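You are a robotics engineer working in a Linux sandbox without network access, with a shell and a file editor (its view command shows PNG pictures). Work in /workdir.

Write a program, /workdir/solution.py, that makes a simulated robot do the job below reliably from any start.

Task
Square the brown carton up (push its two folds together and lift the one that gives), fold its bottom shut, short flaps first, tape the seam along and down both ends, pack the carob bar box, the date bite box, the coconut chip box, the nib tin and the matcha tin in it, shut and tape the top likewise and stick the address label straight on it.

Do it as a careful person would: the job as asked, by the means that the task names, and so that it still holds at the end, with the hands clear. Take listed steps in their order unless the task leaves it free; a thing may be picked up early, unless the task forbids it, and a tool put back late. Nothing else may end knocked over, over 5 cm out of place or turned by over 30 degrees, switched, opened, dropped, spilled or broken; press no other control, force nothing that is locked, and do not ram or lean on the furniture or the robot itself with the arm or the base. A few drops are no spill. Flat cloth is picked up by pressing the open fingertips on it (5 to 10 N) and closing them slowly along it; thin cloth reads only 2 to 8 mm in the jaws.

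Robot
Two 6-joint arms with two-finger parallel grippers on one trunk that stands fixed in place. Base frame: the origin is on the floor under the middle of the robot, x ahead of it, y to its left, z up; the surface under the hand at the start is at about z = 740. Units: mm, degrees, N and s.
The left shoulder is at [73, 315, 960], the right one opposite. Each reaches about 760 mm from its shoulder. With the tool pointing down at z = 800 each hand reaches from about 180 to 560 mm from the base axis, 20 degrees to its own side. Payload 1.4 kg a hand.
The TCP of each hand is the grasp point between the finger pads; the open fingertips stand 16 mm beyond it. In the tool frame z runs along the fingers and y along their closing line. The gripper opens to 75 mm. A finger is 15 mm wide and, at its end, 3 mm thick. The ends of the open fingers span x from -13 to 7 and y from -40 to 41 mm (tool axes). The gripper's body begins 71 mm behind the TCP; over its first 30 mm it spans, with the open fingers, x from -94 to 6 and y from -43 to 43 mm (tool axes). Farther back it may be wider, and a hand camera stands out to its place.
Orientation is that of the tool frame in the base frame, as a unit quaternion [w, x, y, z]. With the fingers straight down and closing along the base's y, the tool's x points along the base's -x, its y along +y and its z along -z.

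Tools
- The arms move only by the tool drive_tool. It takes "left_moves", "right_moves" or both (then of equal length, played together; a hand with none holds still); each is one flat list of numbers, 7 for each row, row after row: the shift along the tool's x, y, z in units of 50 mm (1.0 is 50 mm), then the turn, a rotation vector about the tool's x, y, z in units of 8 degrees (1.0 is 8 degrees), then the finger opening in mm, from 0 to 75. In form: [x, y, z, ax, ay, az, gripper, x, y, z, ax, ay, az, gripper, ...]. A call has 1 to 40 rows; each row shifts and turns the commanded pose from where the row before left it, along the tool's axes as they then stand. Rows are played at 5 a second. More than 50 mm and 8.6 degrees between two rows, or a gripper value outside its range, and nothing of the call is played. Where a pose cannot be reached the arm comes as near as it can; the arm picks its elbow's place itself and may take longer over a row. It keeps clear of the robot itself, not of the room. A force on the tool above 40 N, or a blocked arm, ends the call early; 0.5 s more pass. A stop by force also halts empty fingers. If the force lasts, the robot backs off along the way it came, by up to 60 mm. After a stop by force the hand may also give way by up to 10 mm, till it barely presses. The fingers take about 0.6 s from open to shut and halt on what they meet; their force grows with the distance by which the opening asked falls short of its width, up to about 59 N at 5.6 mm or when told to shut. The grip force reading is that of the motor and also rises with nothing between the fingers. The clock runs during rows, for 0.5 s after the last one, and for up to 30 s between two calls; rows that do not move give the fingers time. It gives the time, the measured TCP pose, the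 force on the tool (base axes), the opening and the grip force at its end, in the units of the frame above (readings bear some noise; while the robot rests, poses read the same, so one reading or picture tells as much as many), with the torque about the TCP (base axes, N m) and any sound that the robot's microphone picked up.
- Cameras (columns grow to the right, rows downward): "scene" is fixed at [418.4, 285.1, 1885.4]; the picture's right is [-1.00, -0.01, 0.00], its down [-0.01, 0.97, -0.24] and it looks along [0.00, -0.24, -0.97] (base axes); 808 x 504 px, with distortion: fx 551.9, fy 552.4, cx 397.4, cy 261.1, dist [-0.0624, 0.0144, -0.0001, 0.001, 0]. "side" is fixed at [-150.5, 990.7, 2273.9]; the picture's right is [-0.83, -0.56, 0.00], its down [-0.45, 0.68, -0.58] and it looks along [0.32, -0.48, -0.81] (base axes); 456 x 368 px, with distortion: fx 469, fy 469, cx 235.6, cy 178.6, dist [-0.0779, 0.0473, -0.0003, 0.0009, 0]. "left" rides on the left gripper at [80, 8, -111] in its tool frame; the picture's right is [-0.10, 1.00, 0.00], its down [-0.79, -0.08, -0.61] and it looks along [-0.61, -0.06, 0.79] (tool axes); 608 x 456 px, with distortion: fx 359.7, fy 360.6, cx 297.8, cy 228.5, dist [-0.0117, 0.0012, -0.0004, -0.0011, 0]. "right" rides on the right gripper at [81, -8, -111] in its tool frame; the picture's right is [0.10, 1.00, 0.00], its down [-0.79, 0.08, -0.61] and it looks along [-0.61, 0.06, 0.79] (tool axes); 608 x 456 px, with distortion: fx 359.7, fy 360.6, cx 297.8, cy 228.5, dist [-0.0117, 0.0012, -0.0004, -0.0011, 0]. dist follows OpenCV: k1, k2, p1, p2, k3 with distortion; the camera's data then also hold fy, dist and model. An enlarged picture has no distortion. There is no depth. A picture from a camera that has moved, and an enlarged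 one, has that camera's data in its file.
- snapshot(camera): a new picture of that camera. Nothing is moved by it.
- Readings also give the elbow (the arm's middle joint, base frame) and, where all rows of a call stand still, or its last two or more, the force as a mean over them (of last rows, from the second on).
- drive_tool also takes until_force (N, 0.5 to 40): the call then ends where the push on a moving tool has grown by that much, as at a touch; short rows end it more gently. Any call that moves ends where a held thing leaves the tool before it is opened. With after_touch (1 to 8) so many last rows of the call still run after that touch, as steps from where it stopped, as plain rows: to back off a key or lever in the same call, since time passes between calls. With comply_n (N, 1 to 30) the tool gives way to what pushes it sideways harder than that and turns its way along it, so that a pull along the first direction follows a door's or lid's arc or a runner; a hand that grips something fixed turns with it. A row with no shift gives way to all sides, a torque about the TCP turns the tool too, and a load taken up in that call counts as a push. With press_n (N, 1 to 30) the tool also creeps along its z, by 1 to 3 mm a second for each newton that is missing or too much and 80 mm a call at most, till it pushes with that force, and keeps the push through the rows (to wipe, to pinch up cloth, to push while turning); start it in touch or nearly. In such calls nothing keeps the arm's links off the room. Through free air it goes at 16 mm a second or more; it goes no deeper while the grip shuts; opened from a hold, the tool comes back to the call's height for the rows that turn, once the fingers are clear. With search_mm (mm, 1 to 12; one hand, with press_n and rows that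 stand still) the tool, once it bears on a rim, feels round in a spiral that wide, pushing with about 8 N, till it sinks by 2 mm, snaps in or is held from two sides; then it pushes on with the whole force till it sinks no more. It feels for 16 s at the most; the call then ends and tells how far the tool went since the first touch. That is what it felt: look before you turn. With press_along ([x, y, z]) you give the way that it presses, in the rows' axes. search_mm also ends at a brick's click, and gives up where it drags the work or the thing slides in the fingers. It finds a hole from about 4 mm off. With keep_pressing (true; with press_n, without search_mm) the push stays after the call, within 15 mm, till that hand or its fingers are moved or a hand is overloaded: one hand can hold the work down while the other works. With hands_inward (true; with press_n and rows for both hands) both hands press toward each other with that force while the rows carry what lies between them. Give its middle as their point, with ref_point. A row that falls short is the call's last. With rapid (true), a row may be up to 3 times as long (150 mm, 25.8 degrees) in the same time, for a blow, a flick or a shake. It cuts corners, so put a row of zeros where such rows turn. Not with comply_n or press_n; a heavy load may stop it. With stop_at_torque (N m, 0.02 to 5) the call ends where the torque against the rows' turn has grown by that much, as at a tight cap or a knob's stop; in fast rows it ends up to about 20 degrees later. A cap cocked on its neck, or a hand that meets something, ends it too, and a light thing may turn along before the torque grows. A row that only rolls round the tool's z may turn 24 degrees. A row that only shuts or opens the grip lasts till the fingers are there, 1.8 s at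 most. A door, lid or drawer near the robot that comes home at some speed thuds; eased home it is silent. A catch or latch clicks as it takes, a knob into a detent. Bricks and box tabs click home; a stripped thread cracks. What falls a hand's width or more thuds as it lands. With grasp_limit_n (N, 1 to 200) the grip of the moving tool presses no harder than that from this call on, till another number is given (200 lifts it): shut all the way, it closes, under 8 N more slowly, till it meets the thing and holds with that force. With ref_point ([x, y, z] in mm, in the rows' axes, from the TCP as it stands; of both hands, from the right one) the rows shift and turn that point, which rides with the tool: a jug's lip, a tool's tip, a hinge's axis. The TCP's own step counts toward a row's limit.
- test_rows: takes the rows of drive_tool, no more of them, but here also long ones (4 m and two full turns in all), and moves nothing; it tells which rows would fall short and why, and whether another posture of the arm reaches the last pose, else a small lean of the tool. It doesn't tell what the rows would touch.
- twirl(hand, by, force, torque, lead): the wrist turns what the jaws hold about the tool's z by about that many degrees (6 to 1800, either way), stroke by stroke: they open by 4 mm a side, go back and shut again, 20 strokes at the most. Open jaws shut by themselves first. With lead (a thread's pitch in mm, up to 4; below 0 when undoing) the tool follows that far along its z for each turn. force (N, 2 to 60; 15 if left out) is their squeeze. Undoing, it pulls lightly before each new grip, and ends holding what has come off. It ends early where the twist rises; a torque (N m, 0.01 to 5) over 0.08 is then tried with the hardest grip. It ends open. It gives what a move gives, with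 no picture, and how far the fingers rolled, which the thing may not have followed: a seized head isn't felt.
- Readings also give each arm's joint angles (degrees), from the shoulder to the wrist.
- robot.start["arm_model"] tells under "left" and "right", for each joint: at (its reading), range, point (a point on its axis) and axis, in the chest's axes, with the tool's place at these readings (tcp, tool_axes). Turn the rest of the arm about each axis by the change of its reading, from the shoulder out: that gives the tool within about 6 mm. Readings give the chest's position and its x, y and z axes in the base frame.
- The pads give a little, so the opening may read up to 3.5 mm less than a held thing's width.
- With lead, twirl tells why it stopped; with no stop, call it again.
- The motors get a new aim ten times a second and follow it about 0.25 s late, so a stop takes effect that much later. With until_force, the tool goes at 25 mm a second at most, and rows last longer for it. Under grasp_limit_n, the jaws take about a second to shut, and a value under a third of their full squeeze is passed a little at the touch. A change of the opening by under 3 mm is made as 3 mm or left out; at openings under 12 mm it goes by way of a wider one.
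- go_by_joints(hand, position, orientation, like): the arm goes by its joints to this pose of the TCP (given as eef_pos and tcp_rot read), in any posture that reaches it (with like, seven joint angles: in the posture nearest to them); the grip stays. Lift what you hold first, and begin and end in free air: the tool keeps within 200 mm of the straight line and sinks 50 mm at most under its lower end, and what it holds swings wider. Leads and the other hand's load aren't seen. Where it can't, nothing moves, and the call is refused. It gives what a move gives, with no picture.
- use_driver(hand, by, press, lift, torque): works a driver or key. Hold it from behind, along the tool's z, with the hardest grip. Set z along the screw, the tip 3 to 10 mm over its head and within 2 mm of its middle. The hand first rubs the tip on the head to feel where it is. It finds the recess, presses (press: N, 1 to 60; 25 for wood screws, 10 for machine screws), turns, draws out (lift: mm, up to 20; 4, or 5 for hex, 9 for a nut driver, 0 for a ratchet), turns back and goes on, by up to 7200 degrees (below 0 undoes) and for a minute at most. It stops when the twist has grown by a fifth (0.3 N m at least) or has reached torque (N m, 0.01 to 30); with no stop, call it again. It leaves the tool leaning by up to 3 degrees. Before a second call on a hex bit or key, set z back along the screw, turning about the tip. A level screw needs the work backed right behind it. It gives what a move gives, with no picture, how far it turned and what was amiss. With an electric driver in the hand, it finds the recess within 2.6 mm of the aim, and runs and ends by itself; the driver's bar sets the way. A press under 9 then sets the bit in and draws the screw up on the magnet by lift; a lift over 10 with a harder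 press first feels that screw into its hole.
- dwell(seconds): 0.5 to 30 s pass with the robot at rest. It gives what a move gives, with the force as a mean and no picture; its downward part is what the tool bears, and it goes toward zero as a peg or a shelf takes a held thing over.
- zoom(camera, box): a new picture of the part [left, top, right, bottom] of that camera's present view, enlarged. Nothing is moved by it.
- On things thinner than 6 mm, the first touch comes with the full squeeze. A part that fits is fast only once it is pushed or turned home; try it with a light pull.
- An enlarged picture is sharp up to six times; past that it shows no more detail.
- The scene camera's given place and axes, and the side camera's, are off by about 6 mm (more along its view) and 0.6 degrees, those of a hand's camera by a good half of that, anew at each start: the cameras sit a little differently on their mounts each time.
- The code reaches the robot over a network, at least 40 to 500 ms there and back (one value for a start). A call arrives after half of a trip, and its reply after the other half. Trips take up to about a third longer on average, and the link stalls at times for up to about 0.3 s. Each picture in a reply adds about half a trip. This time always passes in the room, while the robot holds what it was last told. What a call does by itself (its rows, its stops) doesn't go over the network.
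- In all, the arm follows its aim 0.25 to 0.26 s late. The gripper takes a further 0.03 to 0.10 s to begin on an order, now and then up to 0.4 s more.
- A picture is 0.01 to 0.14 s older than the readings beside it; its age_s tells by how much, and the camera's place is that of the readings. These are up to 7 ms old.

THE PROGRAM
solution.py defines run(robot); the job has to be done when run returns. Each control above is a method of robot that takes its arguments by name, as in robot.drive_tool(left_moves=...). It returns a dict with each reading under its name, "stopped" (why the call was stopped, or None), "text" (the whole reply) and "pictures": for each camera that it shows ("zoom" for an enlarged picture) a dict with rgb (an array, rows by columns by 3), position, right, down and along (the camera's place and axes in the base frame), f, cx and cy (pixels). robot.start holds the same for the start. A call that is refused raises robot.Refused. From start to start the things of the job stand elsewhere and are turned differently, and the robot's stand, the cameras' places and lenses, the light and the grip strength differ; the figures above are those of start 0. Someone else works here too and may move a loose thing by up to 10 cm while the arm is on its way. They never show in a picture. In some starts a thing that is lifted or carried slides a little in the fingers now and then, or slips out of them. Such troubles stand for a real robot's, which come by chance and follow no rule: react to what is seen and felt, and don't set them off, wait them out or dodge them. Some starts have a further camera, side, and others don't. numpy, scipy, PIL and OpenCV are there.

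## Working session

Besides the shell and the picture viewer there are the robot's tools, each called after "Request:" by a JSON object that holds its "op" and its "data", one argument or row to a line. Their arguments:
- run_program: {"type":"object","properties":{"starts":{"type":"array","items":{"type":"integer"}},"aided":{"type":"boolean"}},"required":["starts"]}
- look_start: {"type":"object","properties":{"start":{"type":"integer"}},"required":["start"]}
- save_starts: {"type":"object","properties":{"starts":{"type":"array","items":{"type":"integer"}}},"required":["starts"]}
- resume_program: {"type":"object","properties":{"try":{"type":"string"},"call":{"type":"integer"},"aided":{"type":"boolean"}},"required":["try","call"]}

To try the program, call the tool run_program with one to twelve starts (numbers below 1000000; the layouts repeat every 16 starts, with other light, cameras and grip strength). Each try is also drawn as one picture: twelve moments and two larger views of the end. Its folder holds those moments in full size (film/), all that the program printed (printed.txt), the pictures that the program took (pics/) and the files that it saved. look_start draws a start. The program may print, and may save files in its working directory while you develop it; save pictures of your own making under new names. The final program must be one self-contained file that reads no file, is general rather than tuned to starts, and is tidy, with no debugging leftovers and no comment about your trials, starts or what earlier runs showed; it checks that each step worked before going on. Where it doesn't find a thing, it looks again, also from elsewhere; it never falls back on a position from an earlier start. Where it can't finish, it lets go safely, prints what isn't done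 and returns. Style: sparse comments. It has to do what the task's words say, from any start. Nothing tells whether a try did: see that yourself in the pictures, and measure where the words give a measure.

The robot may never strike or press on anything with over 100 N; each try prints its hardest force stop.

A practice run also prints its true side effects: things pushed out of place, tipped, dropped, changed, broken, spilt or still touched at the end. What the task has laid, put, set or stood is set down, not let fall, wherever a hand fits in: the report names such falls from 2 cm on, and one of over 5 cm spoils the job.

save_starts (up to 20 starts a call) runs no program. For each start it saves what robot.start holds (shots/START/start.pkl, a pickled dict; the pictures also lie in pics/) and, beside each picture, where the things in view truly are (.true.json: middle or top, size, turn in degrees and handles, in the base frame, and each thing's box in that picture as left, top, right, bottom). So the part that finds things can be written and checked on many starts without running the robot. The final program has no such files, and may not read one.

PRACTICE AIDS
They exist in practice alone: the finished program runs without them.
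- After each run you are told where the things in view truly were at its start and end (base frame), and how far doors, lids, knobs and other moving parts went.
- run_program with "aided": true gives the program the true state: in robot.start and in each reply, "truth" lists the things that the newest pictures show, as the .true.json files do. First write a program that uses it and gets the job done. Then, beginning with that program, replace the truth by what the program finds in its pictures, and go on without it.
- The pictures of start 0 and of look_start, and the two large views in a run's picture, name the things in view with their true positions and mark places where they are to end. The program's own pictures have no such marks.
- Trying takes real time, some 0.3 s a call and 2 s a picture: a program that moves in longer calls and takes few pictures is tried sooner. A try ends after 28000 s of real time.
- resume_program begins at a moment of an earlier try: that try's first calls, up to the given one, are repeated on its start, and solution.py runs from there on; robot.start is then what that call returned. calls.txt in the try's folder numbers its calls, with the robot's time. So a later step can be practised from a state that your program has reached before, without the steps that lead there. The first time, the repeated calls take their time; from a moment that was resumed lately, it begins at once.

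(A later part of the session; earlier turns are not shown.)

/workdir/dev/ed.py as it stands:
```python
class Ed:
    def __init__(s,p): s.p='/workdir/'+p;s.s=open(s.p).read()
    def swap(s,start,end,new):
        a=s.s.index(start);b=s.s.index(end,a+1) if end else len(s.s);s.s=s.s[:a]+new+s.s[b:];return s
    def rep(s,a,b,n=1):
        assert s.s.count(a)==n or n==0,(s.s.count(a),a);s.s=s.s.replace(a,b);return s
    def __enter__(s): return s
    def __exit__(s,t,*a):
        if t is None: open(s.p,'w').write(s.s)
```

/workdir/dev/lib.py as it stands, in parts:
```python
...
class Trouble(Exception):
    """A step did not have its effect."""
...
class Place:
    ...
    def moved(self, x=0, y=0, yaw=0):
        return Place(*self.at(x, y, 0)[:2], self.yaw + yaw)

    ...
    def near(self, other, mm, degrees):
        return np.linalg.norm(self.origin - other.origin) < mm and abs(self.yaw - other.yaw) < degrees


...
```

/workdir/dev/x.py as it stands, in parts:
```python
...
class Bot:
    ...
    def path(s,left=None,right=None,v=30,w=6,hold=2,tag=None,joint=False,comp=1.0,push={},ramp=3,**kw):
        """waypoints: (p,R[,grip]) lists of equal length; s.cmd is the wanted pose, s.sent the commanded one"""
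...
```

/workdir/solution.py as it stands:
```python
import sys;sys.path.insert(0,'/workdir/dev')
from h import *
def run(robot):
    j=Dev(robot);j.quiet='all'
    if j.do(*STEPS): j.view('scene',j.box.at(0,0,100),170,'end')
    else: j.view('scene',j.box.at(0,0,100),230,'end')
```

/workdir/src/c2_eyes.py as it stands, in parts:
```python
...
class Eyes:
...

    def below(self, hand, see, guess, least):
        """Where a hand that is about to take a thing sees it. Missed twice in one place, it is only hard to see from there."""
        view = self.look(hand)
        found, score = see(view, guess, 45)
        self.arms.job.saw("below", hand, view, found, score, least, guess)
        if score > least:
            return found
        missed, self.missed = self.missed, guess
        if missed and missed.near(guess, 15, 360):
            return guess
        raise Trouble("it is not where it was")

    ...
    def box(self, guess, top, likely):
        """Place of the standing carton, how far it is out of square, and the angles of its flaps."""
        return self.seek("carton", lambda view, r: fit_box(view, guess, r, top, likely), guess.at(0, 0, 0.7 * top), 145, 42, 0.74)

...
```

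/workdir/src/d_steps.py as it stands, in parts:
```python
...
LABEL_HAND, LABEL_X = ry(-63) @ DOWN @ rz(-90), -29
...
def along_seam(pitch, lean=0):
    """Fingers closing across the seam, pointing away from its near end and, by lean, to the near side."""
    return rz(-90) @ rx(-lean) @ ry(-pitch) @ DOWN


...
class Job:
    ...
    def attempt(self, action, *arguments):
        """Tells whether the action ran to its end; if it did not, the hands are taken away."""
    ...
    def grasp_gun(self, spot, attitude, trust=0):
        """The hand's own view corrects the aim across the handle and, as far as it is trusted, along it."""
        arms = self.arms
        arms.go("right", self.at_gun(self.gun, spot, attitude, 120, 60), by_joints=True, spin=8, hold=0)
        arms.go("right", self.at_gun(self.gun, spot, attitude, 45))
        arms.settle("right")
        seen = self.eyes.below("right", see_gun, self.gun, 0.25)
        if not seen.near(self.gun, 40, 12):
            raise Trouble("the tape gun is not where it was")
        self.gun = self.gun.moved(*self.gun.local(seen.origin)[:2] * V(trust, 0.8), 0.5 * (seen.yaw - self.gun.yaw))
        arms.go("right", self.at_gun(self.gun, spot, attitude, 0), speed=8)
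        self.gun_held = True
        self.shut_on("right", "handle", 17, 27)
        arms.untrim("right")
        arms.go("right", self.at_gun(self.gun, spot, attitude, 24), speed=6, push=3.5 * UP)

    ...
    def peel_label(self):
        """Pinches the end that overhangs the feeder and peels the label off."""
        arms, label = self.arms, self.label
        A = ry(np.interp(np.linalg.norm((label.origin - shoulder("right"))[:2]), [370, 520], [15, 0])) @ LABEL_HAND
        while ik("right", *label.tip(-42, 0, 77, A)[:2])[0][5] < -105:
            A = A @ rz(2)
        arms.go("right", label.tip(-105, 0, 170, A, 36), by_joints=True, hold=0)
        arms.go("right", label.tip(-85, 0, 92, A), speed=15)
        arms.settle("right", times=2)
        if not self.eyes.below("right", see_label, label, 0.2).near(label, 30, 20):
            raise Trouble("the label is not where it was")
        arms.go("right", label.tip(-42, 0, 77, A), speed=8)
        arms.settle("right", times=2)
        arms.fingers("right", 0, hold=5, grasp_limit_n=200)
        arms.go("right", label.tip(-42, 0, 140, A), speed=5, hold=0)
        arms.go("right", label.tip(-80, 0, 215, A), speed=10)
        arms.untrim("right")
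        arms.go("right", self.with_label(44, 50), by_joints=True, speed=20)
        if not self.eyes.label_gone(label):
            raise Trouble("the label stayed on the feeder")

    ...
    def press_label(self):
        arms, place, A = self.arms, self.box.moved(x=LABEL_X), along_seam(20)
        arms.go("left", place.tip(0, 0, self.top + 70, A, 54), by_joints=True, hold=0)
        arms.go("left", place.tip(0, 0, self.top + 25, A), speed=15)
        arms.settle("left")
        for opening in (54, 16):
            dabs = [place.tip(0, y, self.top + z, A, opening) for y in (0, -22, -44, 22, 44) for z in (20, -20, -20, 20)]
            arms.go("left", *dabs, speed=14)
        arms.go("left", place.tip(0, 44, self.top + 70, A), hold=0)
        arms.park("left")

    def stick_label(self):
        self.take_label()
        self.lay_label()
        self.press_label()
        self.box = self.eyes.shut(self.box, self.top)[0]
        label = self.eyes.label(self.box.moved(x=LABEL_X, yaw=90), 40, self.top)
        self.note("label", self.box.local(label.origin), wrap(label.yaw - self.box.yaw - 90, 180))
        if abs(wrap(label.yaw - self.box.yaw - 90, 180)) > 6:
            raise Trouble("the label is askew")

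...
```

View /workdir/runs/162_start56/pics/668_right.png

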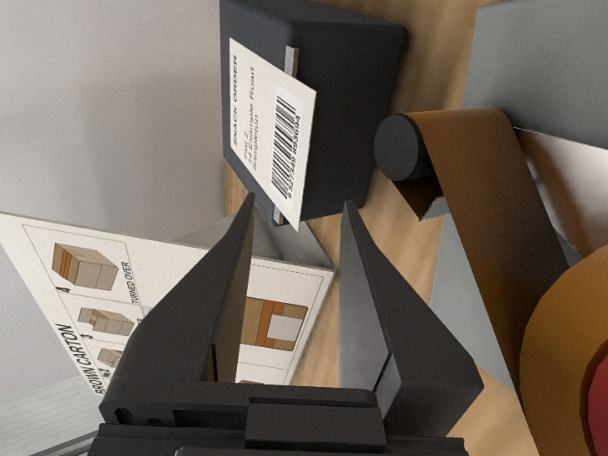

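View /workdir/runs/162_start56/pics/663_zoom.png

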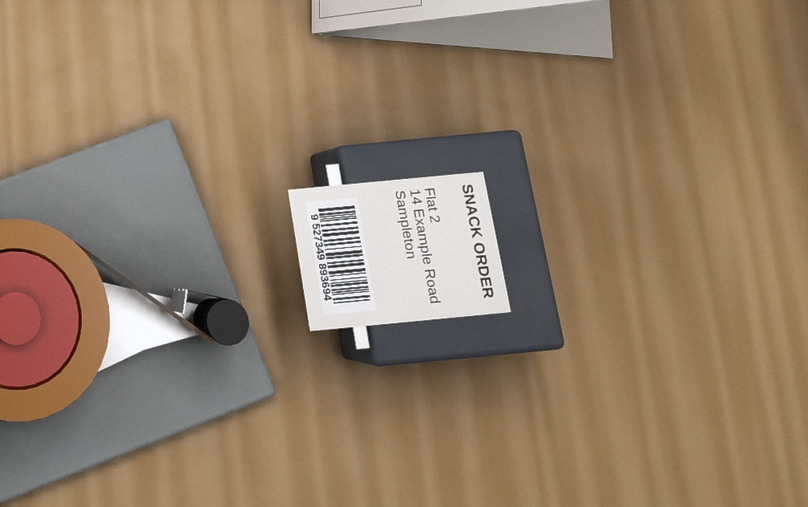

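```bash
cd /workdir; grep -h "saw below" runs/162_start*/log.txt | awk '$6<0.7' | tail -60; for r in runs/162_start*; do echo $r $(grep -A1 "saw address label" $r/log.txt | grep below | head -1); done; cat src/c1_view.py
```

```text
#403 saw below left 554,307,91 0.45 err -5,56,6
#686 saw below right 723,-361,-11 0.65 err 1,-3,0
#231 saw below right 421,-330,15 0.69 err 17,2,0
#644 saw below right 424,-336,52 0.29 err 10,6,1
#663 saw below right 693,-333,27 0.40 err 9,3,13
#656 saw below right 510,-314,59 0.56 err 0,1,0
#675 saw below right 752,-253,11 0.56 err -6,-8,2
#595 saw below right 775,-241,-14 0.58 err 4,-4,0
#605 saw below right 633,-322,-12 0.62 err -1,-5,1
#591 saw below right 664,-264,20 0.67 err -1,-2,1
#619 saw below right 469,-468,37 0.59 err 8,4,-1
#638 saw below right 745,-371,-4 0.63 err 0,-2,0
#395 saw below left 545,322,93 0.68 err -8,1,0
#418 saw below left 555,232,82 0.67 err -6,0,0
#592 saw below right 521,-404,46 0.58 err 9,6,-1
#611 saw below right 738,-369,-17 0.28 err -2,-18,-22
#622 saw below right 738,-369,-17 0.27 err -2,-18,-22
#633 saw below right 738,-369,-17 0.27 err -2,-18,-22
#644 saw below right 738,-368,-17 0.27 err -2,-17,-22
#369 saw below left 542,301,90 0.69 err -4,3,0
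#559 saw below right 456,-462,37 0.62 err 1,3,0
#578 saw below right 746,-396,26 0.59 err -2,-6,0
#462 saw below left 418,306,91 0.69 err -3,-1,0
#636 saw below right 374,-376,38 0.58 err 10,8,0
#655 saw below right 604,-346,-17 0.59 err 1,0,1
#393 saw below left 559,280,88 0.67 err -5,5,1
#416 saw below left 565,189,78 0.68 err -3,4,0
#609 saw below right 722,-395,29 0.50 err -2,-2,2
#721 saw below right 727,-400,-18 0.28 err 0,-11,-1
runs/162_start48 #686 saw below right 723,-361,-11 0.65 err 1,-3,0
runs/162_start49 #663 saw below right 693,-333,27 0.40 err 9,3,13
runs/162_start50 #675 saw below right 752,-253,11 0.56 err -6,-8,2
runs/162_start51 #595 saw below right 775,-241,-14 0.58 err 4,-4,0
runs/162_start53 #605 saw below right 633,-322,-12 0.62 err -1,-5,1
runs/162_start54 #591 saw below right 664,-264,20 0.67 err -1,-2,1
runs/162_start55 #638 saw below right 745,-371,-4 0.63 err 0,-2,0
runs/162_start56 #611 saw below right 738,-369,-17 0.28 err -2,-18,-22
runs/162_start57 #578 saw below right 746,-396,26 0.59 err -2,-6,0
runs/162_start58 #655 saw below right 604,-346,-17 0.59 err 1,0,1
runs/162_start61 #609 saw below right 722,-395,29 0.50 err -2,-2,2
runs/162_start63 #721 saw below right 727,-400,-18 0.28 err 0,-11,-1


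class View:
    """A picture with its camera."""

    def __init__(self, picture):
        self.rgb = picture["rgb"]
        self.size = V(*self.rgb.shape[1::-1])
        self.position, self.axes = V(*picture["position"]), V(picture["right"], picture["down"], picture["along"]).T
        self.given = self.position, self.axes
        self.focal, self.centre = V(picture["f"], picture.get("fy") or picture["f"]), V(picture["cx"], picture["cy"])
        self.dist = np.zeros(5) if picture.get("dist") is None else V(*picture["dist"])
        r, g, b = np.log(self.rgb.astype(np.float32) + 6).transpose(2, 0, 1)
        self.colour = np.dstack([(r + g + b) / 3, r - b, 2 * g - r - b])  # brightness, warmth, greenness
        warmth, greenness = cv2.blur(self.colour[..., 1:], (3, 3)).transpose(2, 0, 1)
        brown = (warmth > 0.3) & (np.abs(greenness) < 0.35)
        self.wood = np.median(warmth[brown]) if brown.any() else 0.6
        self.brown = (warmth > 0.5 * self.wood) & (np.abs(greenness - 0.1) < 0.4)
        grey = cv2.morphologyEx((warmth < 0.5 * self.wood).astype(np.uint8), cv2.MORPH_OPEN, np.ones((13, 13)))
        self.clear = 1 - cv2.dilate(grey, np.ones((9, 9))).astype(np.float32)  # away from grey things
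        self.near_brown = cv2.dilate(self.brown.astype(np.float32), np.ones((7, 7)))
        self.open = np.ones_like(self.clear)  # not behind the robot

    def project(self, points):
        d = (np.asarray(points, float) - self.position) @ self.axes
        x, y = np.moveaxis(d[..., :2] / np.maximum(d[..., 2:], 1), -1, 0)
        k1, k2, p1, p2, k3 = self.dist
        r = np.minimum(x * x + y * y, 2)
        g = 1 + r * (k1 + r * (k2 + r * k3))
        return self.centre + self.focal * np.stack([x * g + 2 * p1 * x * y + p2 * (r + 2 * x * x),
                                                    y * g + 2 * p2 * x * y + p1 * (r + 2 * y * y)], -1)

    def rays(self, pixels):
        n = (np.asarray(pixels, float) - self.centre) / self.focal
        n = cv2.undistortPoints(n.reshape(-1, 1, 2), np.eye(3), self.dist).reshape(n.shape)
        return n @ self.axes[:, :2].T + self.axes[:, 2]

    def on_plane(self, pixels, z):
        d = self.rays(pixels)
        return self.position + d * ((z - self.position[2]) / np.minimum(d[..., 2:], -1e-3))

    def scale(self, point):
        """Pixels to a millimetre."""
        return self.focal[0] / np.maximum((point - self.position) @ self.axes[:, 2], 1)

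    def inside(self, pixels, border=0):
        return np.all((pixels >= border) & (pixels <= self.size - 1 - border), -1)

    def sample(self, image, pixels):
        flat = pixels.reshape(len(pixels), -1, 2).astype(np.float32)
        values = cv2.remap(image, flat, None, cv2.INTER_LINEAR, borderMode=cv2.BORDER_REPLICATE)
        return values.reshape(pixels.shape[:-1] + image.shape[2:])

    def hide(self, corners):
        outline = np.clip(self.project(corners), -3000, 3000).astype(np.int32)
        cv2.fillConvexPoly(self.open, cv2.convexHull(outline), 0)

    def cover(self, chain, opening, own=False):
        """Marks what an arm hides; of its own arm a hand's camera sees only the gripper."""
        *points, p, R = chain
        w = opening / 2
        solids = [[(x, s * y, z) for xs, ys, z in (((-9, 8), (w - 1, w + 5), 18), ((-94, 8), (w - 3, w + 30), -68)) for x in xs for y in ys]
                  for s in (1, -1)] + [[(x, y, z) for x in (-94, 10) for y in (-48, 48) for z in (-68, -95)]]
        for solid in solids:
            corners = p + V(*solid) @ R.T
            if own or self.scale(corners).max() < 5:
                self.hide(corners)
        for centre, radius in [] if own else spheres(chain):
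            if self.scale(centre) < 5:
                u, v = np.clip(self.project(centre), -3000, 3000)
                cv2.circle(self.open, (int(u), int(v)), int(radius * self.scale(centre)), 0, -1)
        self.clear *= self.open

    def hue(self, angle, least=0.15):
        """How strongly each pixel has the colour that lies at this angle from warm towards green."""
        along, across = (self.colour[..., 1:] @ rz(angle)[:2, :2].astype(np.float32)).transpose(2, 0, 1)
        return np.clip((along - np.abs(across) - least) / 0.35, 0, 1)

    def plan(self, image, centre, half, step):
        """The image as it lies on the level plane through centre; rows run along y, columns along x."""
        ticks = np.arange(-(half // step), half // step + 1) * step
        pixels = self.project(centre + np.stack([*np.meshgrid(ticks, ticks), np.zeros((len(ticks),) * 2)], -1))
        blur = max(1, round(step * self.scale(centre)))
        return self.sample(cv2.blur(image, (blur | 1, blur | 1)), pixels), self.sample(self.open, pixels) * self.inside(pixels)


def spheres(chain):
    a, b, c, w, p, R = chain
    stations = (a, b, c, w, p + R @ V(-44, 0, -105))
    return [(point, 48) for line in zip(stations, stations[1:]) for point in np.linspace(*line, 8)] + [
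        (p + R @ V(x, 0, -115), 22) for x in (20, 50, 80)]


def block(xs, ys, zs):
    return V(*[(x, y, z) for x in xs for y in ys for z in zs])


def drum(x, y, radius, zs):
    return V(*[(x + radius * np.cos(a), y + radius * np.sin(a), z) for a in rad(np.arange(0, 360, 15)) for z in zs])


class Pattern:
    """Convex solids that stand out in an image, less their holes, which do not; both within the outline count."""

    def __init__(self, solids, holes=(), border=6, doubt=0.3):
        self.solids, self.holes, self.border, self.doubt = solids, holes, border, doubt
        corners = np.vstack(solids)
        self.height, self.radius = corners[:, 2].max(), np.hypot(*corners[:, :2].T).max() + border

    def stencil(self, view, place, step):
        centre, outlines = place.at(0, 0, self.height), []
        for solid in (*self.solids, *self.holes):
            ray = place.origin + solid @ place.axes.T - view.position
            outlines.append((view.position + ray * (centre[2] - view.position[2]) / ray[:, 2:] - centre)[:, :2] / step)
        n = int(min(max(np.abs(o).max() for o in outlines) + self.border / step + 2, 2 * self.radius / step))
        inner = np.zeros((2 * n + 1,) * 2, np.uint8)
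        for i, outline in enumerate(outlines):
            hull = cv2.convexHull(np.round((outline + n) * 8).astype(np.int32))
            cv2.fillConvexPoly(inner, hull, 1 if i < len(self.solids) else 2, shift=3)
        near = cv2.distanceTransform((inner == 0).astype(np.uint8), cv2.DIST_L2, 3) <= self.border / step
        return (inner == 1).astype(np.float32), (near & (inner != 1)).astype(np.float32)

    def search(self, view, image, guess, radius, turns, step):
        """Best place within radius of the guess, and its contrast from 0 to 1."""
        values, known = view.plan(image, guess.at(0, 0, self.height), radius + 1.3 * self.radius, step)
        known = known.astype(np.float32)
        n, k, best = len(known) // 2, int(radius // step), (-9, guess)
        window = (slice(n - k, n + k + 1),) * 2
        for turn in turns:
            means = []
            for zone, unseen in zip(self.stencil(view, guess.moved(yaw=turn), step), (0.45, 0.4)):
                total, seen = (cv2.filter2D(a, -1, zone / zone.sum(), borderType=cv2.BORDER_CONSTANT)[window]
                               for a in (values * known, known))
                means.append((total + self.doubt * unseen * (1 - seen)) / (seen + self.doubt * (1 - seen)))
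            score = means[0] - means[1]
            row, column = np.unravel_index(np.argmax(score), score.shape)
            if score[row, column] > best[0]:
                best = score[row, column], Place(*guess.origin[:2] + step * V(column - k, row - k), guess.yaw + turn)
        return best[::-1]

    def find(self, view, image, guess, radius, degrees):
        for radius, degrees, step, pitch in ((radius, degrees, 2 if radius < 200 else 3, 200 / self.radius),
                                             (12, min(degrees, 7), 1, 70 / self.radius)):
            guess, score = self.search(view, image, guess, radius, grid((degrees, pitch))[:, 0], step)
        return guess, score


def pieces(lines, length=25):
    """Cuts lines (start, end, width) into short pieces. A width above zero means a dark line, else an edge."""
    ends, widths = [], []
    for a, b, width in lines:
        points = np.linspace(a, b, max(1, round(np.linalg.norm(np.subtract(b, a)) / length)) + 1)
        ends += zip(points, points[1:])
        widths += [width] * (len(points) - 1)
    return np.array(ends), V(*widths)


class Match:
    """How strongly a picture shows each piece of a model, at each distance across it. Model maps numbers to pieces.

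    Without a list of the pieces that are shown, the model lies flat, and grey things are taken to hide it.
    """

    def __init__(self, view, model, widths, numbers, reach, shown=None):
        ends = model(numbers)
        uv = view.project(ends)
        along = uv[:, 1] - uv[:, 0]
        length = np.linalg.norm(along, axis=1)
        self.normal = along[:, ::-1] * V(1, -1) / np.maximum(length, 1e-6)[:, None]
        self.middle, self.reach = uv.mean(1), reach
        self.slope = np.stack([np.sum((view.project(model(numbers + d)).mean(1) - self.middle) * self.normal, 1) / 0.1
                               for d in 0.1 * np.eye(len(numbers))], 1)
        self.offsets = np.arange(-reach, reach + 1)
        grid = (uv[:, 0, None, None] + np.linspace(0.06, 0.94, 20)[:, None] * along[:, None, None]
                + self.offsets[:, None, None] * self.normal[:, None, None])
        profile = view.sample(view.colour, grid).mean(2)
        sharp, soft = (ndimage.gaussian_filter1d(profile, sigma, axis=1, order=1) for sigma in (0.8, 2.5))
        strength = np.maximum(np.linalg.norm(sharp * V(1, 2, 2), axis=2) - np.linalg.norm(soft * V(1, 2, 2), axis=2), 0)
        strength /= strength + 0.008
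        for i in np.flatnonzero(widths):
            sigma = np.clip(0.45 * widths[i] * view.scale(ends[i, 0]), 1, 6)
            dark = np.maximum(ndimage.gaussian_filter1d(profile[i, :, 0], sigma, order=2, truncate=5) * sigma ** 2, 0)
            strength[i] = (dark / (dark + 0.015) if widths[i] < 5 else 3 * dark ** 2 / (dark ** 2 + 0.15 ** 2))
        mask, shown = (view.clear, True) if shown is None else (view.open, shown)
        self.seen = (view.sample(mask, grid) * view.inside(grid)).min(2) * ((length > 6) & shown)[:, None]
        self.strength = strength * self.seen * view.sample(view.near_brown, grid).mean(2)

    def at(self, changes, table):
        index = np.clip(np.round(changes @ self.slope.T).astype(int) + self.reach, 0, 2 * self.reach)
        return table[np.arange(len(table)), index]

    def best(self, changes, blur):
        table = ndimage.gaussian_filter1d(ndimage.maximum_filter1d(self.strength, 2 * int(blur) + 1, axis=1), blur, axis=1)
        return changes[np.argmax(self.at(changes, table).sum(-1))]

    def targets(self, change, sigma):
        """For each piece the distance of the nearest edge, and the trust in it."""
        weight = self.strength ** 3 * np.exp(-0.5 * ((self.offsets - (self.slope @ change)[:, None]) / sigma) ** 2)
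        total = weight.sum(1)
        return weight @ self.offsets / (total + 1e-9), total / (total + 0.25)

    def refine(self, spread, lead, sigmas):
        """Change of the numbers that fits best; spread is their uncertainty, lead what they have moved already."""
        change = np.zeros(len(spread))
        for sigma in sigmas:
            target, trust = self.targets(change, sigma)
            J = self.slope * trust[:, None] / 4
            change = np.linalg.solve(J.T @ self.slope + np.diag(spread ** -2.0), J.T @ target - lead / spread ** 2)
        return change

    def score(self):
        near = slice(self.reach - 2, self.reach + 3)
        seen = self.seen[:, self.reach]
        return np.minimum(self.strength[:, near].max(1), 1) @ seen / max(seen.sum(), 12)


def grid(*axes):
    """All changes within the given (limit, step) pairs."""
    steps = [np.arange(-(limit // step), limit // step + 1) * step for limit, step in axes]
    return np.stack(np.meshgrid(*steps), -1).reshape(-1, len(axes))


def flat_lines():
    def height(y):
        return np.interp(y, [-40, 110], [12.6, 7.2])

    lines = [((-47, 110), (47, 110), 0), ((-51, -260), (51, -260), 0), ((-47, -40), (47, -40), 3)]
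    for s in (1, -1):
        lines += [((47 * s, 107), (122 * s, 107), 0), ((51 * s, -257), (126 * s, -257), 0), ((51 * s, -40), (122 * s, -40), 6),
                  ((122 * s, -37), (122 * s, 107), 0), ((126 * s, -257), (126 * s, -43), 0),
                  ((47 * s, -37), (47 * s, 107), 3), ((50.7 * s, -257), (50.7 * s, -43), 3)]
    return pieces([(V(*a, height(a[1])), V(*b, height(b[1])), width) for a, b, width in lines])


FLAT_ENDS, FLAT_WIDTHS = flat_lines()
```

```bash
cd /workdir; tail -8 runs/162_start50/log.txt; tail -22 runs/162_start50/calls.txt | cut -c1-260; grep -h "label" runs/162_start5[1-5]/log.txt | grep -v saw; cat src/a_geometry.py | sed -n 1,176p
```

```text
== gun_back done #669 t1476
#670 saw address label scene 758,-245,10 0.86 err 0,4,1
#675 saw below right 752,-253,11 0.56 err -6,-8,2
#683 MISSED address label scene 778,-221,10 0.14 err 334,-160,41
#699 !! reach left 1 459,-70,881 43,64,30,67,94,12
#701 !! reach left 1 459,-70,881 43,64,30,67,94,12
#702 STOP stopped in row 24 (left hand): the force on the tool passed its limit at 40 N (the readings are from after the stop); the commanded pose is now the measured one
#703 FAILED END stopped in row 24 (left hand): the force on the tool passed its limit at 40 N (the readings are from after the stop); the commanded pose is now the measured one ['stick_label', 'press_label', 'go', 'move', 'move']
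684 1513.0 s drive_tool
685 1514.2 s drive_tool
686 1515.3 s drive_tool
687 1517.5 s drive_tool
688 1519.7 s drive_tool
689 1521.8 s drive_tool
690 1523.8 s drive_tool
691 1525.6 s drive_tool
692 1527.4 s drive_tool
693 1529.8 s drive_tool
694 1532.9 s drive_tool
695 1537.0 s drive_tool
696 1538.0 s go_by_joints
697 1542.6 s drive_tool
698 1544.5 s drive_tool
699 1545.7 s drive_tool
700 1554.5 s drive_tool
701 1557.0 s drive_tool
702 1562.5 s drive_tool
703 1563.5 s go_by_joints
704 1563.8 s snapshot
705 1564.2 s zoom
#603 MISSED address label scene 787,-219,1 0.11 err 342,-163,32
#628 label -33,-1,0 -1
== stick_label done #628 t1509
#613 MISSED address label scene 645,-295,9 0.10 err 208,-239,40
#638 label -34,1,0 -1
== stick_label done #638 t1362
#599 MISSED address label scene 671,-232,32 0.11 err 229,-182,61
#624 label -29,4,0 1
== stick_label done #624 t1392
#646 MISSED address label scene 770,-351,-3 0.10 err 340,-301,26
#671 label -32,-1,0 0
== stick_label done #671 t1453
"""Squares up the brown carton, tapes its bottom, packs it, tapes its top and labels it."""
import re
from contextlib import suppress
from itertools import product

import cv2
import numpy as np
from scipy import ndimage
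from scipy.optimize import least_squares
from scipy.spatial.transform import Rotation

rad, deg = np.radians, np.degrees
TABLE = 740.0
UP = np.array([0.0, 0.0, 1.0])
DOWN = np.diag([-1.0, 1.0, -1.0])
SIDE = {"left": 1, "right": -1}
LOW = np.array([-148, -88, 17, -88, 2, -118.0])
HIGH = np.array([173, 118, 175, 88, 178, 118.0])
STIFFNESS = np.array([78, 80, 80, 28, 11, 10.0])  # N m per radian


class Trouble(Exception):
    """A step did not have its effect."""


def V(*a):
    return np.array(a, float)


def unit(v):
    return np.asarray(v, float) / np.linalg.norm(v)


def rx(a):
    c, s = np.cos(rad(a)), np.sin(rad(a))
    return np.array([[1, 0, 0], [0, c, -s], [0, s, c]])


def ry(a):
    c, s = np.cos(rad(a)), np.sin(rad(a))
    return np.array([[c, 0, s], [0, 1, 0], [-s, 0, c]])


def rz(a):
    c, s = np.cos(rad(a)), np.sin(rad(a))
    return np.array([[c, -s, 0], [s, c, 0], [0, 0, 1]])


def rotvec(R):
    return deg(Rotation.from_matrix(R).as_rotvec())


def from_rotvec(v):
    return Rotation.from_rotvec(rad(v)).as_matrix()


def wrap(a, period=360.0):
    return (a + period / 2) % period - period / 2


def heading(v):
    return deg(np.arctan2(v[1], v[0]))


class Place:
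    """A level frame on the table. A carton's seam runs along its y."""

    def __init__(self, x, y, yaw):
        self.origin, self.yaw, self.axes = V(x, y, TABLE), float(yaw), rz(yaw)

    def numbers(self):
        return V(*self.origin[:2], self.yaw)

    def at(self, x, y, z):
        return self.origin + self.axes @ V(x, y, z)

    def local(self, p):
        return (p - self.origin) @ self.axes

    def tip(self, x, y, z, attitude, grip=None):
        """Waypoint that puts the fingertips at a point of this frame."""
        R = self.axes @ attitude
        return self.at(x, y, z) - 16 * R[:, 2], R, grip

    def moved(self, x=0, y=0, yaw=0):
        return Place(*self.at(x, y, 0)[:2], self.yaw + yaw)

    def towards(self, other, k):
        return Place(*(self.origin + k * (other.origin - self.origin))[:2], self.yaw + k * (other.yaw - self.yaw))

    def near(self, other, mm, degrees):
        return np.linalg.norm(self.origin - other.origin) < mm and abs(self.yaw - other.yaw) < degrees


def shoulder(hand):
    return V(60, 300 * SIDE[hand], 960)


def ik(hand, p, R):
    """Joint angles for a TCP pose and their least margin to a limit, in degrees."""
    s = SIDE[hand]
    w = p - R @ V(44, 0, 166.3) - shoulder(hand)
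    yaw = heading(w)
    N = rz(-yaw) @ R @ DOWN
    lean = deg(np.arcsin(np.clip(-N[1, 2], -1, 1)))
    pitch = deg(np.arctan2(N[0, 2], N[2, 2]))
    roll = deg(np.arctan2(N[1, 0], N[1, 1]))
    r = np.hypot(w[0], w[1]) - 20 + 74 * np.sin(rad(pitch))
    h = w[2] + 74 * np.cos(rad(pitch))
    span = np.hypot(r, h)
    d = np.clip(span, 20, 516.2)
    q2 = deg(np.arctan2(r, h) - np.arccos((d * d + 264 ** 2 - 252.24 ** 2) / (2 * 264 * d)))
    q3 = deg(np.arccos((d * d - 264 ** 2 - 252.24 ** 2) / (2 * 264 * 252.24))) + 13.76
    q = V(-s * yaw, q2, q3, wrap(pitch + 180 - q2 - q3), 90 + s * lean, s * roll)
    return q, min(np.min(q - LOW), np.min(HIGH - q), (512 - span) / 1.5)


def links(hand, q):
    """Shoulder, elbow, wrist pitch, wrist centre, TCP and tool axes for joint angles."""
    s = SIDE[hand]
    Z = rz(-s * q[0])
    a = shoulder(hand) + Z @ V(20, 0, 0)
    b = a + Z @ ry(q[1]) @ V(0, 0, 264)
    c = b + Z @ ry(q[1] + q[2] - 90) @ V(245, 0, 60)
    P = Z @ ry(q[1] + q[2] + q[3] - 180)
    w = c + P @ V(0, 0, -74)
    R = P @ rx(s * (q[4] - 90)) @ rz(s * q[5]) @ DOWN
    return a, b, c, w, w + R @ V(44, 0, 166.3), R


def jacobian(hand, q):
    """TCP shift (m) and turn for one radian of each joint."""
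    p, R = links(hand, q)[4:]
    J = np.zeros((6, 6))
    for i in range(6):
        p1, R1 = links(hand, q + 0.01 * np.eye(6)[i])[4:]
        D = R1 @ R.T
        J[:, i] = np.r_[(p1 - p) / 1000, D[2, 1], D[0, 2], D[1, 0]] / rad(0.01)
    return J


def sag(hand, q):
    """Degrees by which the links give under their own weight, unseen by the readings."""
    a, b, c, w, p, R = links(hand, q)
    pitch, centre = rz(-SIDE[hand] * q[0])[:, 1], p + R @ V(-25, 0, -110)
    lean = SIDE[hand] * np.cross(pitch, (c - w) / 74)
    terms = ((pitch, centre - a + 1.5 * ((b + c) / 2 - a)), (pitch, centre - b + 0.75 * (c - b)), (pitch, centre - c), (lean, centre - w))
    torque = [0.0098 * (axis[1] * lever[0] - axis[0] * lever[1]) for axis, lever in terms]
    return V(0, *torque, 0) * V(0, 0.08, 0.05, 0.6, 1.3, 0)


class Build:
    """How an arm departs from its readings: joint zeros, the base's shift and turn, the camera's shift and turn."""
    SPREAD = np.repeat([3, 3, 15, 2, 2.5, 0.3], 3)

    def __init__(self, hand, numbers=np.zeros(18)):
        self.hand, self.numbers, self.pivot = hand, numbers, shoulder(hand)
        self.zeros, self.shift, self.turn = numbers[:6], numbers[6:9], from_rotvec(numbers[9:12])
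        self.camera_shift, self.camera_turn = numbers[12:15], from_rotvec(numbers[15:])

    def links(self, q):
        *points, R = links(self.hand, q + self.zeros + sag(self.hand, q))
        return *(self.pivot + self.shift + (points - self.pivot) @ self.turn.T), self.turn @ R

    def joints(self, p, R):
        q = ik(self.hand, self.pivot + (p - self.shift - self.pivot) @ self.turn, self.turn.T @ R)[0] - self.zeros
        return q - sag(self.hand, q)

    def camera(self, q, position, axes):
        """True place of the hand's camera from the place that is given."""
        (p0, R0), (p, R) = links(self.hand, q)[4:], self.links(q)[4:]
        return p + R @ ((position - p0) @ R0 + self.camera_shift), R @ R0.T @ axes @ self.camera_turn


def margin(hand, waypoints):
    return min(ik(hand, *w[:2])[1] for w in waypoints)
```

```bash
cd /workdir; cat build.py; cat batch.sh; ls src dev; cat src/e*.py 2>/dev/null | head -150; grep -n "gun\|board\|FAILED" runs/162_start63/log.txt | head -50
```

```text
import glob,sys,re
code=''.join(open(f).read() for f in sorted(glob.glob('/workdir/src/*.py')))
open('/workdir/dev/lib.py','w').write(code)
def strip(code):
    L=[l for l in code.split('\n') if not re.match(r'\s*(self\.note|self\.arms\.job\.(note|saw))\(',l)]
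    for i,l in enumerate(L):
        if l.strip()=='except Trouble as trouble:':
            ind=len(l)-len(l.lstrip());j=i+1
            while j<len(L) and len(L[j])-len(L[j].lstrip())>ind: j+=1
            if 'trouble' not in ' '.join(L[i+1:j]): L[i]=l.replace(' as trouble','')
    out='\n'.join(L);compile(out,'solution.py','exec');assert '.note(' not in out and 'arms.job' not in out
    return out
if len(sys.argv)>1 and sys.argv[1]=='final': open('/workdir/solution.py','w').write(strip(code))
else: open('/workdir/solution.py','w').write("import sys;sys.path.insert(0,'/workdir/dev')\nfrom h import *\n"+sys.stdin.read())
#!/bin/bash
cd /workdir; python build.py <<'F'
def run(robot):
    j=Dev(robot);j.quiet='all'
    if j.do(*STEPS): j.view('scene',j.box.at(0,0,100),170,'end')
    else: j.view('scene',j.box.at(0,0,100),230,'end')
F
dev:
__pycache__
b9.py
cal.pkl
cal.py
cal2.py
cal3.py
cal4.py
core.py
d.py
d_steps_v1.txt
ed.py
g.py
h.py
k1.py
k2.py
k3.py
k4.py
k5.py
l1.py
lib.py
p10.py
p11.py
p5.py
p5b.py
p6.py
p7.py
p8.py
p9.py
s1.py
s2.py
s3.py
s4.py
st.py
t1.py
t2.py
t3.py
t4.py
t5.py
t6.py
t7.py
t8.py
t9.py
w1.py
w2.py
w3.py
w4.py
w5.py
w6.py
x.py

src:
a_geometry.py
b_arms.py
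c1_view.py
c2_eyes.py
d_steps.py
18:#66 saw tape gun scene 454,-342,8 0.84 err -2,2,1
19:#67 saw tape gun scene 454,-342,7 0.86 err -2,2,0
24:#70 saw grey board scene 458,-335,-3 0.83 err 1,4,0
37:#90 saw grey board scene 454,-422,2 0.82 err 1,3,0
38:#91 saw tape gun scene 451,-428,12 0.85 err -1,3,0
52:#144 FAILED raise_fold the fold did not rise
59:#174 saw grey board scene 454,-422,2 0.82 err 1,3,0
75:#197 saw grey board scene 488,-321,-13 0.84 err 1,3,0
76:#198 saw tape gun scene 482,-328,-3 0.86 err -2,2,0
97:#245 FAILED crease_far stopped in row 6 (left hand): the held thing left the tool; the commanded pose is now the 
122:#323 saw tape gun scene 483,-327,-3 0.86 err -1,3,0
125:#339 saw tape gun scene 468,-359,51 0.86 err -2,1,0
126:#340 saw tape gun scene 468,-359,51 0.87 err -2,1,0
162:#412 saw tape gun scene 466,-361,51 0.87 err -1,1,0
221:#625 saw tape gun scene 466,-361,51 0.87 err -1,1,0
256:#696 saw tape gun scene 468,-363,51 0.86 err -2,2,1
259:#698 saw tape gun scene 468,-363,52 0.86 err -2,2,2
262:#714 saw tape gun scene 448,-342,6 0.86 err -2,3,0
263:#715 saw tape gun scene 448,-342,6 0.86 err -2,3,0
264:== gun_back done #715 t1728
```

```bash
cd /workdir; python - <<'E'
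import sys;sys.path.insert(0,'dev')
from ed import Ed
with Ed('src/c2_eyes.py') as e:
    e.rep('''    def below(self, hand, see, guess, least):''','''    def below(self, hand, see, guess, least, mm=80, degrees=360):''')
    e.rep('''        if score > least:
            return found
        missed''','''        if score > least and found.near(guess, mm, degrees):
            return found
        missed''')
with Ed('src/d_steps.py') as e:
    e.rep('''        seen = self.eyes.below("right", see_gun, self.gun, 0.25)
        if not seen.near(self.gun, 40, 12):
            raise Trouble("the tape gun is not where it was")
''','''        seen = self.eyes.below("right", see_gun, self.gun, 0.25, 40, 12)
''')
    e.rep('''        if not self.eyes.below("right", see_label, label, 0.2).near(label, 30, 20):
            raise Trouble("the label is not where it was")
''','''        self.eyes.below("right", see_label, label, 0.2, 30, 20)
''')
    e.rep('''self.box.moved(x=LABEL_X), along_seam(20)''','''self.box.moved(x=LABEL_X), along_seam(32)''')
    e.rep('''        self.press_label()
''','''        if not any(self.attempt(self.press_label) for _ in range(3)):
            raise Trouble("the label could not be pressed on")
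''')
E
cat dev/h.py | head -150
```

```text
"""development harness: truth-backed eyes, notes, resume"""
import sys,pickle,glob
from lib import *
import lib
from PIL import Image
np.set_printoptions(precision=1,suppress=True,linewidth=200)
def I(v):
    if isinstance(v,dict): return '/'.join(I(x) for x in v.values())
    if isinstance(v,Place): return I([*v.origin[:2],v.yaw])
    if isinstance(v,str): return v
    return ','.join(str(int(round(x))) for x in np.atleast_1d(v))
Place.__repr__=lambda s:I(s)
sys.path.insert(0,'/workdir/dev')
from core import project,rays,on_plane
def true_flat(T):
    """precise flat pose from all listed parts"""
    M={'brown carton':(0,0),'front top flap':(89,0),'front bottom flap':(-89,0),'back wall':(0,-150),'back top flap':(89,-150),'back bottom flap':(-89,-150),
       'left wall':(0,35.2),'left top flap':(85,35.2),'left bottom flap':(-85,35.2),'right wall':(0,-185),'right top flap':(85,-185),'right bottom flap':(-85,-185)}
    assert sum(k in T for k in M)>1
    ks=[k for k in M if k in T];A=np.array([complex(*M[k]) for k in ks]);B=np.array([complex(*T[k]['centre'][:2]) for k in ks])
    r=np.sum((B-B.mean())*np.conj(A-A.mean()));r/=abs(r);o=B.mean()-r*A.mean()
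    return Place(o.real,o.imag,deg(np.angle(r)))
_sight=lib.sight_flat
def sight_rec(view,flat):
    r=_sight(view,flat);a=DevArms.one
    pickle.dump(dict(flat=flat,r=r,q={h:a.joints(h) for h in SIDE},rgb=cv2.imencode('.jpg',view.rgb,[1,95])[1],open=np.packbits(view.open>0),view={k:getattr(view,k) for k in('position','axes','focal','centre','dist')}),open(f'sight_{a.calls:04d}.pkl','wb'));return r
lib.sight_flat=sight_rec
class DevArms(Arms):
    calls=0;job=None
    def __init__(s,robot): DevArms.one=s;super().__init__(robot);s.truth={};s.take(robot.start)
    def take(s,r):
        for t in r.get('truth') or []: s.truth[t['name'].replace('brown carton ','')]=dict(t,seen=s.calls)
    def call(s,control,**kw):
        s.calls+=1;r=super().call(control,**kw);s.take(r)
        if r.get('stopped'):s.job.note('STOP',r['stopped'][:160])
        for l in r['text'].split('\n'):
            if control=='drive_tool' and not l.startswith(('left_','right_','chest','time_s','left joints','right joints','truth','stop','heard')): s.job.note('##',l[:200])
        return r
    def move(s,left=None,right=None,**kw):
        for h,W in(('left',left),('right',right)):
            W=[(w[0],s.aim[h][1] if w[1] is None else w[1]) for w in W or [] if w[0] is not None]
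            if W and margin(h,W)<2: w=min(W,key=lambda w:ik(h,*w)[1]);s.job.note('!! reach',h,I(margin(h,W)),I(w[0]),I(ik(h,*w)[0]))
        s.job.save();super().move(left,right,**kw);s.job.save()
    def dwell(s,t): super().dwell(t);s.job.save()
class TrueEyes:
    def __init__(s,arms): s.arms=arms
    def snap(s,*cams):
        for c in cams or('scene','side'):
            if c in s.arms.robot.start.get('pictures',{c:0}) or c!='side' or s.arms.robot.start['time_s']>0:
                try:s.arms.call('snapshot',camera=c)
                except Trouble:pass
        return {k:t for k,t in s.arms.truth.items() if t['seen']>=s.arms.calls-1}
    def survey(s):
        s.snap();T=s.arms.truth;g=[V(*T[k]['centre']) for k in('carob bar box','coconut chip box')];b=g[0]+(g[1]-g[0])*110/155
        s.table_front=b[0]-175;s.free_span=(T['red tape gun']['centre'][1]+90,b[1]-80);s.note('span',s.free_span,s.table_front)
    def note(s,*a):s.arms.job.note(*a)
    def flat(s,guess=None):
        t=s.snap()['brown carton'];p=Place(*t['centre'][:2],wrap(t['yaw']+90));s.note('flat',p);return p
    def gun(s,guess=None):
        s.snap();t=s.arms.truth['red tape gun'];p=Place(*t['centre'][:2],t['yaw']);s.note('gun',p,t['tilt']);return p
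    def label(s,guess=None):
        s.snap();t=s.arms.truth['address label'];return Place(*t['centre'][:2],t['yaw']+90)
    def good(s,name):
        s.snap('scene','left');t=s.arms.truth[name];p=Place(*t['centre'][:2],wrap(t['yaw']+90,180) if 'box' in name else 88)
        s.note(name,s.arms.job.box.local(V(*t['centre'])),wrap(t['yaw']+90-s.arms.job.box.yaw,180),t.get('tilt',0),'old'*(t['seen']<s.arms.calls-1));return p
    def fit(s,show=True):
        T=s.snap();M={'brown carton':V(-76.5,0,0),'back wall':V(76.5,0,0),'left wall':V(0,111.5,0),'right wall':V(0,-111.5,0)}
        for e,k0 in(('top',1),('bottom',-1)):
            for n,d in(('front',V(-1,0,0)),('back',V(1,0,0)),('left',V(0,1,0)),('right',V(0,-1,0))):
                k=f'{n} {e} flap'
                if k in T: a=rad(T[k]['now']);M[k]=d*(V(76.5,111.5,0)-36*np.sin(a))+V(0,0,k0*(51+36*np.cos(a)))
        ks=[k for k in M if k in T];A=np.array([M[k] for k in ks]);B=np.array([T[k]['centre'] for k in ks])
        U,S,Vt=np.linalg.svd((B-B.mean(0)).T@(A-A.mean(0)));R=U@Vt;c=B.mean(0)-R@A.mean(0);yaw=heading(R[:,1])-90
        if show:s.note('box',c,wrap(yaw-45,180)+45,'top',R[:,2]*100,' '.join(''.join(w[0] for w in k.split()[:2])+f"{T[k]['now']:.0f}" for k in sorted(ks,key=lambda x:x.split()[1:2]+[x]) if 'now' in T[k] and k not in('back wall',)))
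        s.T=T;return c,wrap(yaw-45,180)+45,R
    def tube(s,guess):
        c,yaw,R=s.fit();return Place(*c[:2],yaw),[s.T[k]['now'] for k in('left wall','right wall','back wall') if k in s.T][0]
    def box(s,guess,top,short,long):
        c,yaw,R=s.fit();assert abs(R[2,2])>.97;return Place(*c[:2],yaw)
class RecEyes(TrueEyes):
    """true eyes that keep the pictures"""
    def rec(s,kind,args,P=None,r=0,cam='scene'):
        a=s.arms;pics={cam:a.call('snapshot',camera=cam)['pictures'][cam]};n0=a.calls
        if r:
            c=pics[cam];uv=project(c,P);k=r*c['f']/((np.array(P)-c['position'])@c['along']);H,W=c['rgb'].shape[:2]
            box=[int(x) for x in(max(0,uv[0]-k*W/H),max(0,uv[1]-k),min(W,uv[0]+k*W/H),min(H,uv[1]+k))]
            try:pics['zoom']=a.call('zoom',camera=cam,box=box)['pictures']['zoom']
            except Trouble:pass
        T={k:t for k,t in a.truth.items() if t['seen']>=n0}
        pics={k:dict(p,rgb=cv2.imencode('.png',p['rgb'])[1]) for k,p in pics.items()}
        pickle.dump(dict(kind=kind,args=args,pics=pics,truth=T,old=dict(a.truth),now={k:v for k,v in a.now.items() if k not in('pictures','truth')}),open(f'look_{n0:04d}_{kind}.pkl','wb'))
        s.last=T;return T
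    def snap(s,*cams): return s.last
    def survey(s):
        s.rec('survey',(),V(430,-20,740),330);s.rec('side',(),cam='side') if 'side' in s.arms.robot.start['pictures'] else 0
        s.rec('survey',());super().survey()
    def flat(s,guess=None):
        s.rec('flat',(guess,),guess.at(0,-75,0) if guess else V(430,-70,740),230);return super().flat()
    def gun(s,guess=None):
        s.rec('gun',(guess,),s.arms.truth['red tape gun']['centre'],170);return super().gun()
    def gun_below(s,guess): s.rec('gun_below',(guess,),cam='right')
    def label(s,guess=None):
        if guess:s.rec('label_near',(guess,),cam='right')
        else:s.rec('label',(),s.arms.truth['address label']['centre'],110)
        return super().label()
    def good(s,name,guess=None):
        if guess:s.rec('good_below',(name,guess),cam='left')
        else:s.rec('good',(name,),s.arms.truth[name]['centre'],130 if 'carob' in name else 0)
        return super().good(name)
    def tube(s,guess):
        s.rec('tube',(guess,),guess.at(0,0,80),200);return super().tube(guess)
    def box(s,guess,top,short,long):
        s.rec('box',(guess,top,short,long),guess.at(0,0,top*.7),190 if top>150 else 170);return super().box(guess,top,short,long)
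STEPS='survey square stand fold_flaps tape turn_over pack fold_flaps tape gun_back stick_label tray_back'.split()
class Dev(Job):
    quiet=()
    def __init__(s,robot,eyes=Eyes):
        old=lib.Arms,lib.Eyes;lib.Arms,lib.Eyes=DevArms,eyes;super().__init__(robot);lib.Arms,lib.Eyes=old;s.arms.job=s
        if robot.start['time_s']>0:
            key=s.key();best=(1e9,None)
            for f in sorted(glob.glob('/workdir/runs/*/state2.pkl'))[::-1][:60]:
                with open(f,'rb') as fh:
                    try:
                        while 1:
                            k,v=pickle.load(fh);e=np.abs(k-key)[1:].sum()+0.1*abs(k-key)[0]
                            if e<best[0]-1e-6 or (e<best[0]+1e-6 and best[2]==f): best=(e,v,f)
                    except EOFError: pass
            for o,d in zip((s,s.arms,s.eyes),pickle.loads(best[1])): o.__dict__.update(d)
            d=pickle.load(open(glob.glob('/workdir/rooms/%s.pkl'%s.tag)[0],'rb'));s.eyes.fixed=d[1];s.__dict__["room"]=d[0]
            print('resumed at',s.arms.calls,'err',round(best[0],2));assert best[0]<15
    def lab(s,n):
        a=s.arms;s.view('side',s.box.at(-33,10,130),100,n);s.eyes.snap('scene');t=a.truth['address label']
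        s.note(n,s.box.local(V(*t['centre'])),wrap(t['yaw']-s.box.yaw,180),t['tilt'],V(*t['foot_top_z'])-846,'tip',s.box.local(a.tip('right')),a.width('right'))
    off=None
    def saw(s,what,cam,view,found,score,least,guess=None):
        a=s.arms;T={k:t for k,t in a.truth.items() if t['seen']>=a.calls-4};out=[];p=found if isinstance(found,Place) else found[0];t=None
        try:
            if what=='flat carton':
                t=true_flat(T)
                if (s.off is None or a.calls<12) and score>least: s.off=p.origin-t.origin
            elif what=='shut carton': found=(found[0],int(found[1]));t=None
            elif 'carton' in what:
                e=TrueEyes(a);e.snap=lambda *x:T;c,yaw,R=e.fit(False);t=Place(*c[:2],yaw);end='bottom' if R[2,2]<0 else 'top'
                out=['true',' '.join(k.split()[0][0]+I(T[k]['now']) if k in T else '-' for k in ['left wall']+[f'{n} {end} flap' for n in('back','front','left','right')])]+([I(R[:,2]*100)] if abs(R[2,2])<.99 and what=='carton' else [])
            elif what=='below': t=Place(*(guess.origin-s.off)[:2],guess.yaw)
            elif what=='grey board': k=min((T[n] for n in T if 'board' in n),key=lambda k:np.linalg.norm(k['centre']-p.origin));t=Place(*k['centre'][:2],k['yaw']+90)
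            else: k=T['red tape gun' if 'gun' in what else what];t=Place(*k['centre'][:2],k['yaw']+(0 if 'gun' in what else 90))
        except Exception as e: pass
        err=['err',I([*(p.origin-s.off-t.origin)[:2],wrap(p.yaw-t.yaw,180)])] if t and s.off is not None else []
        s.note('saw' if score>least else 'MISSED',what,cam or 'hand',p,*([] if p is found else found[1:]),'%.2f'%score,*err,*out)
```

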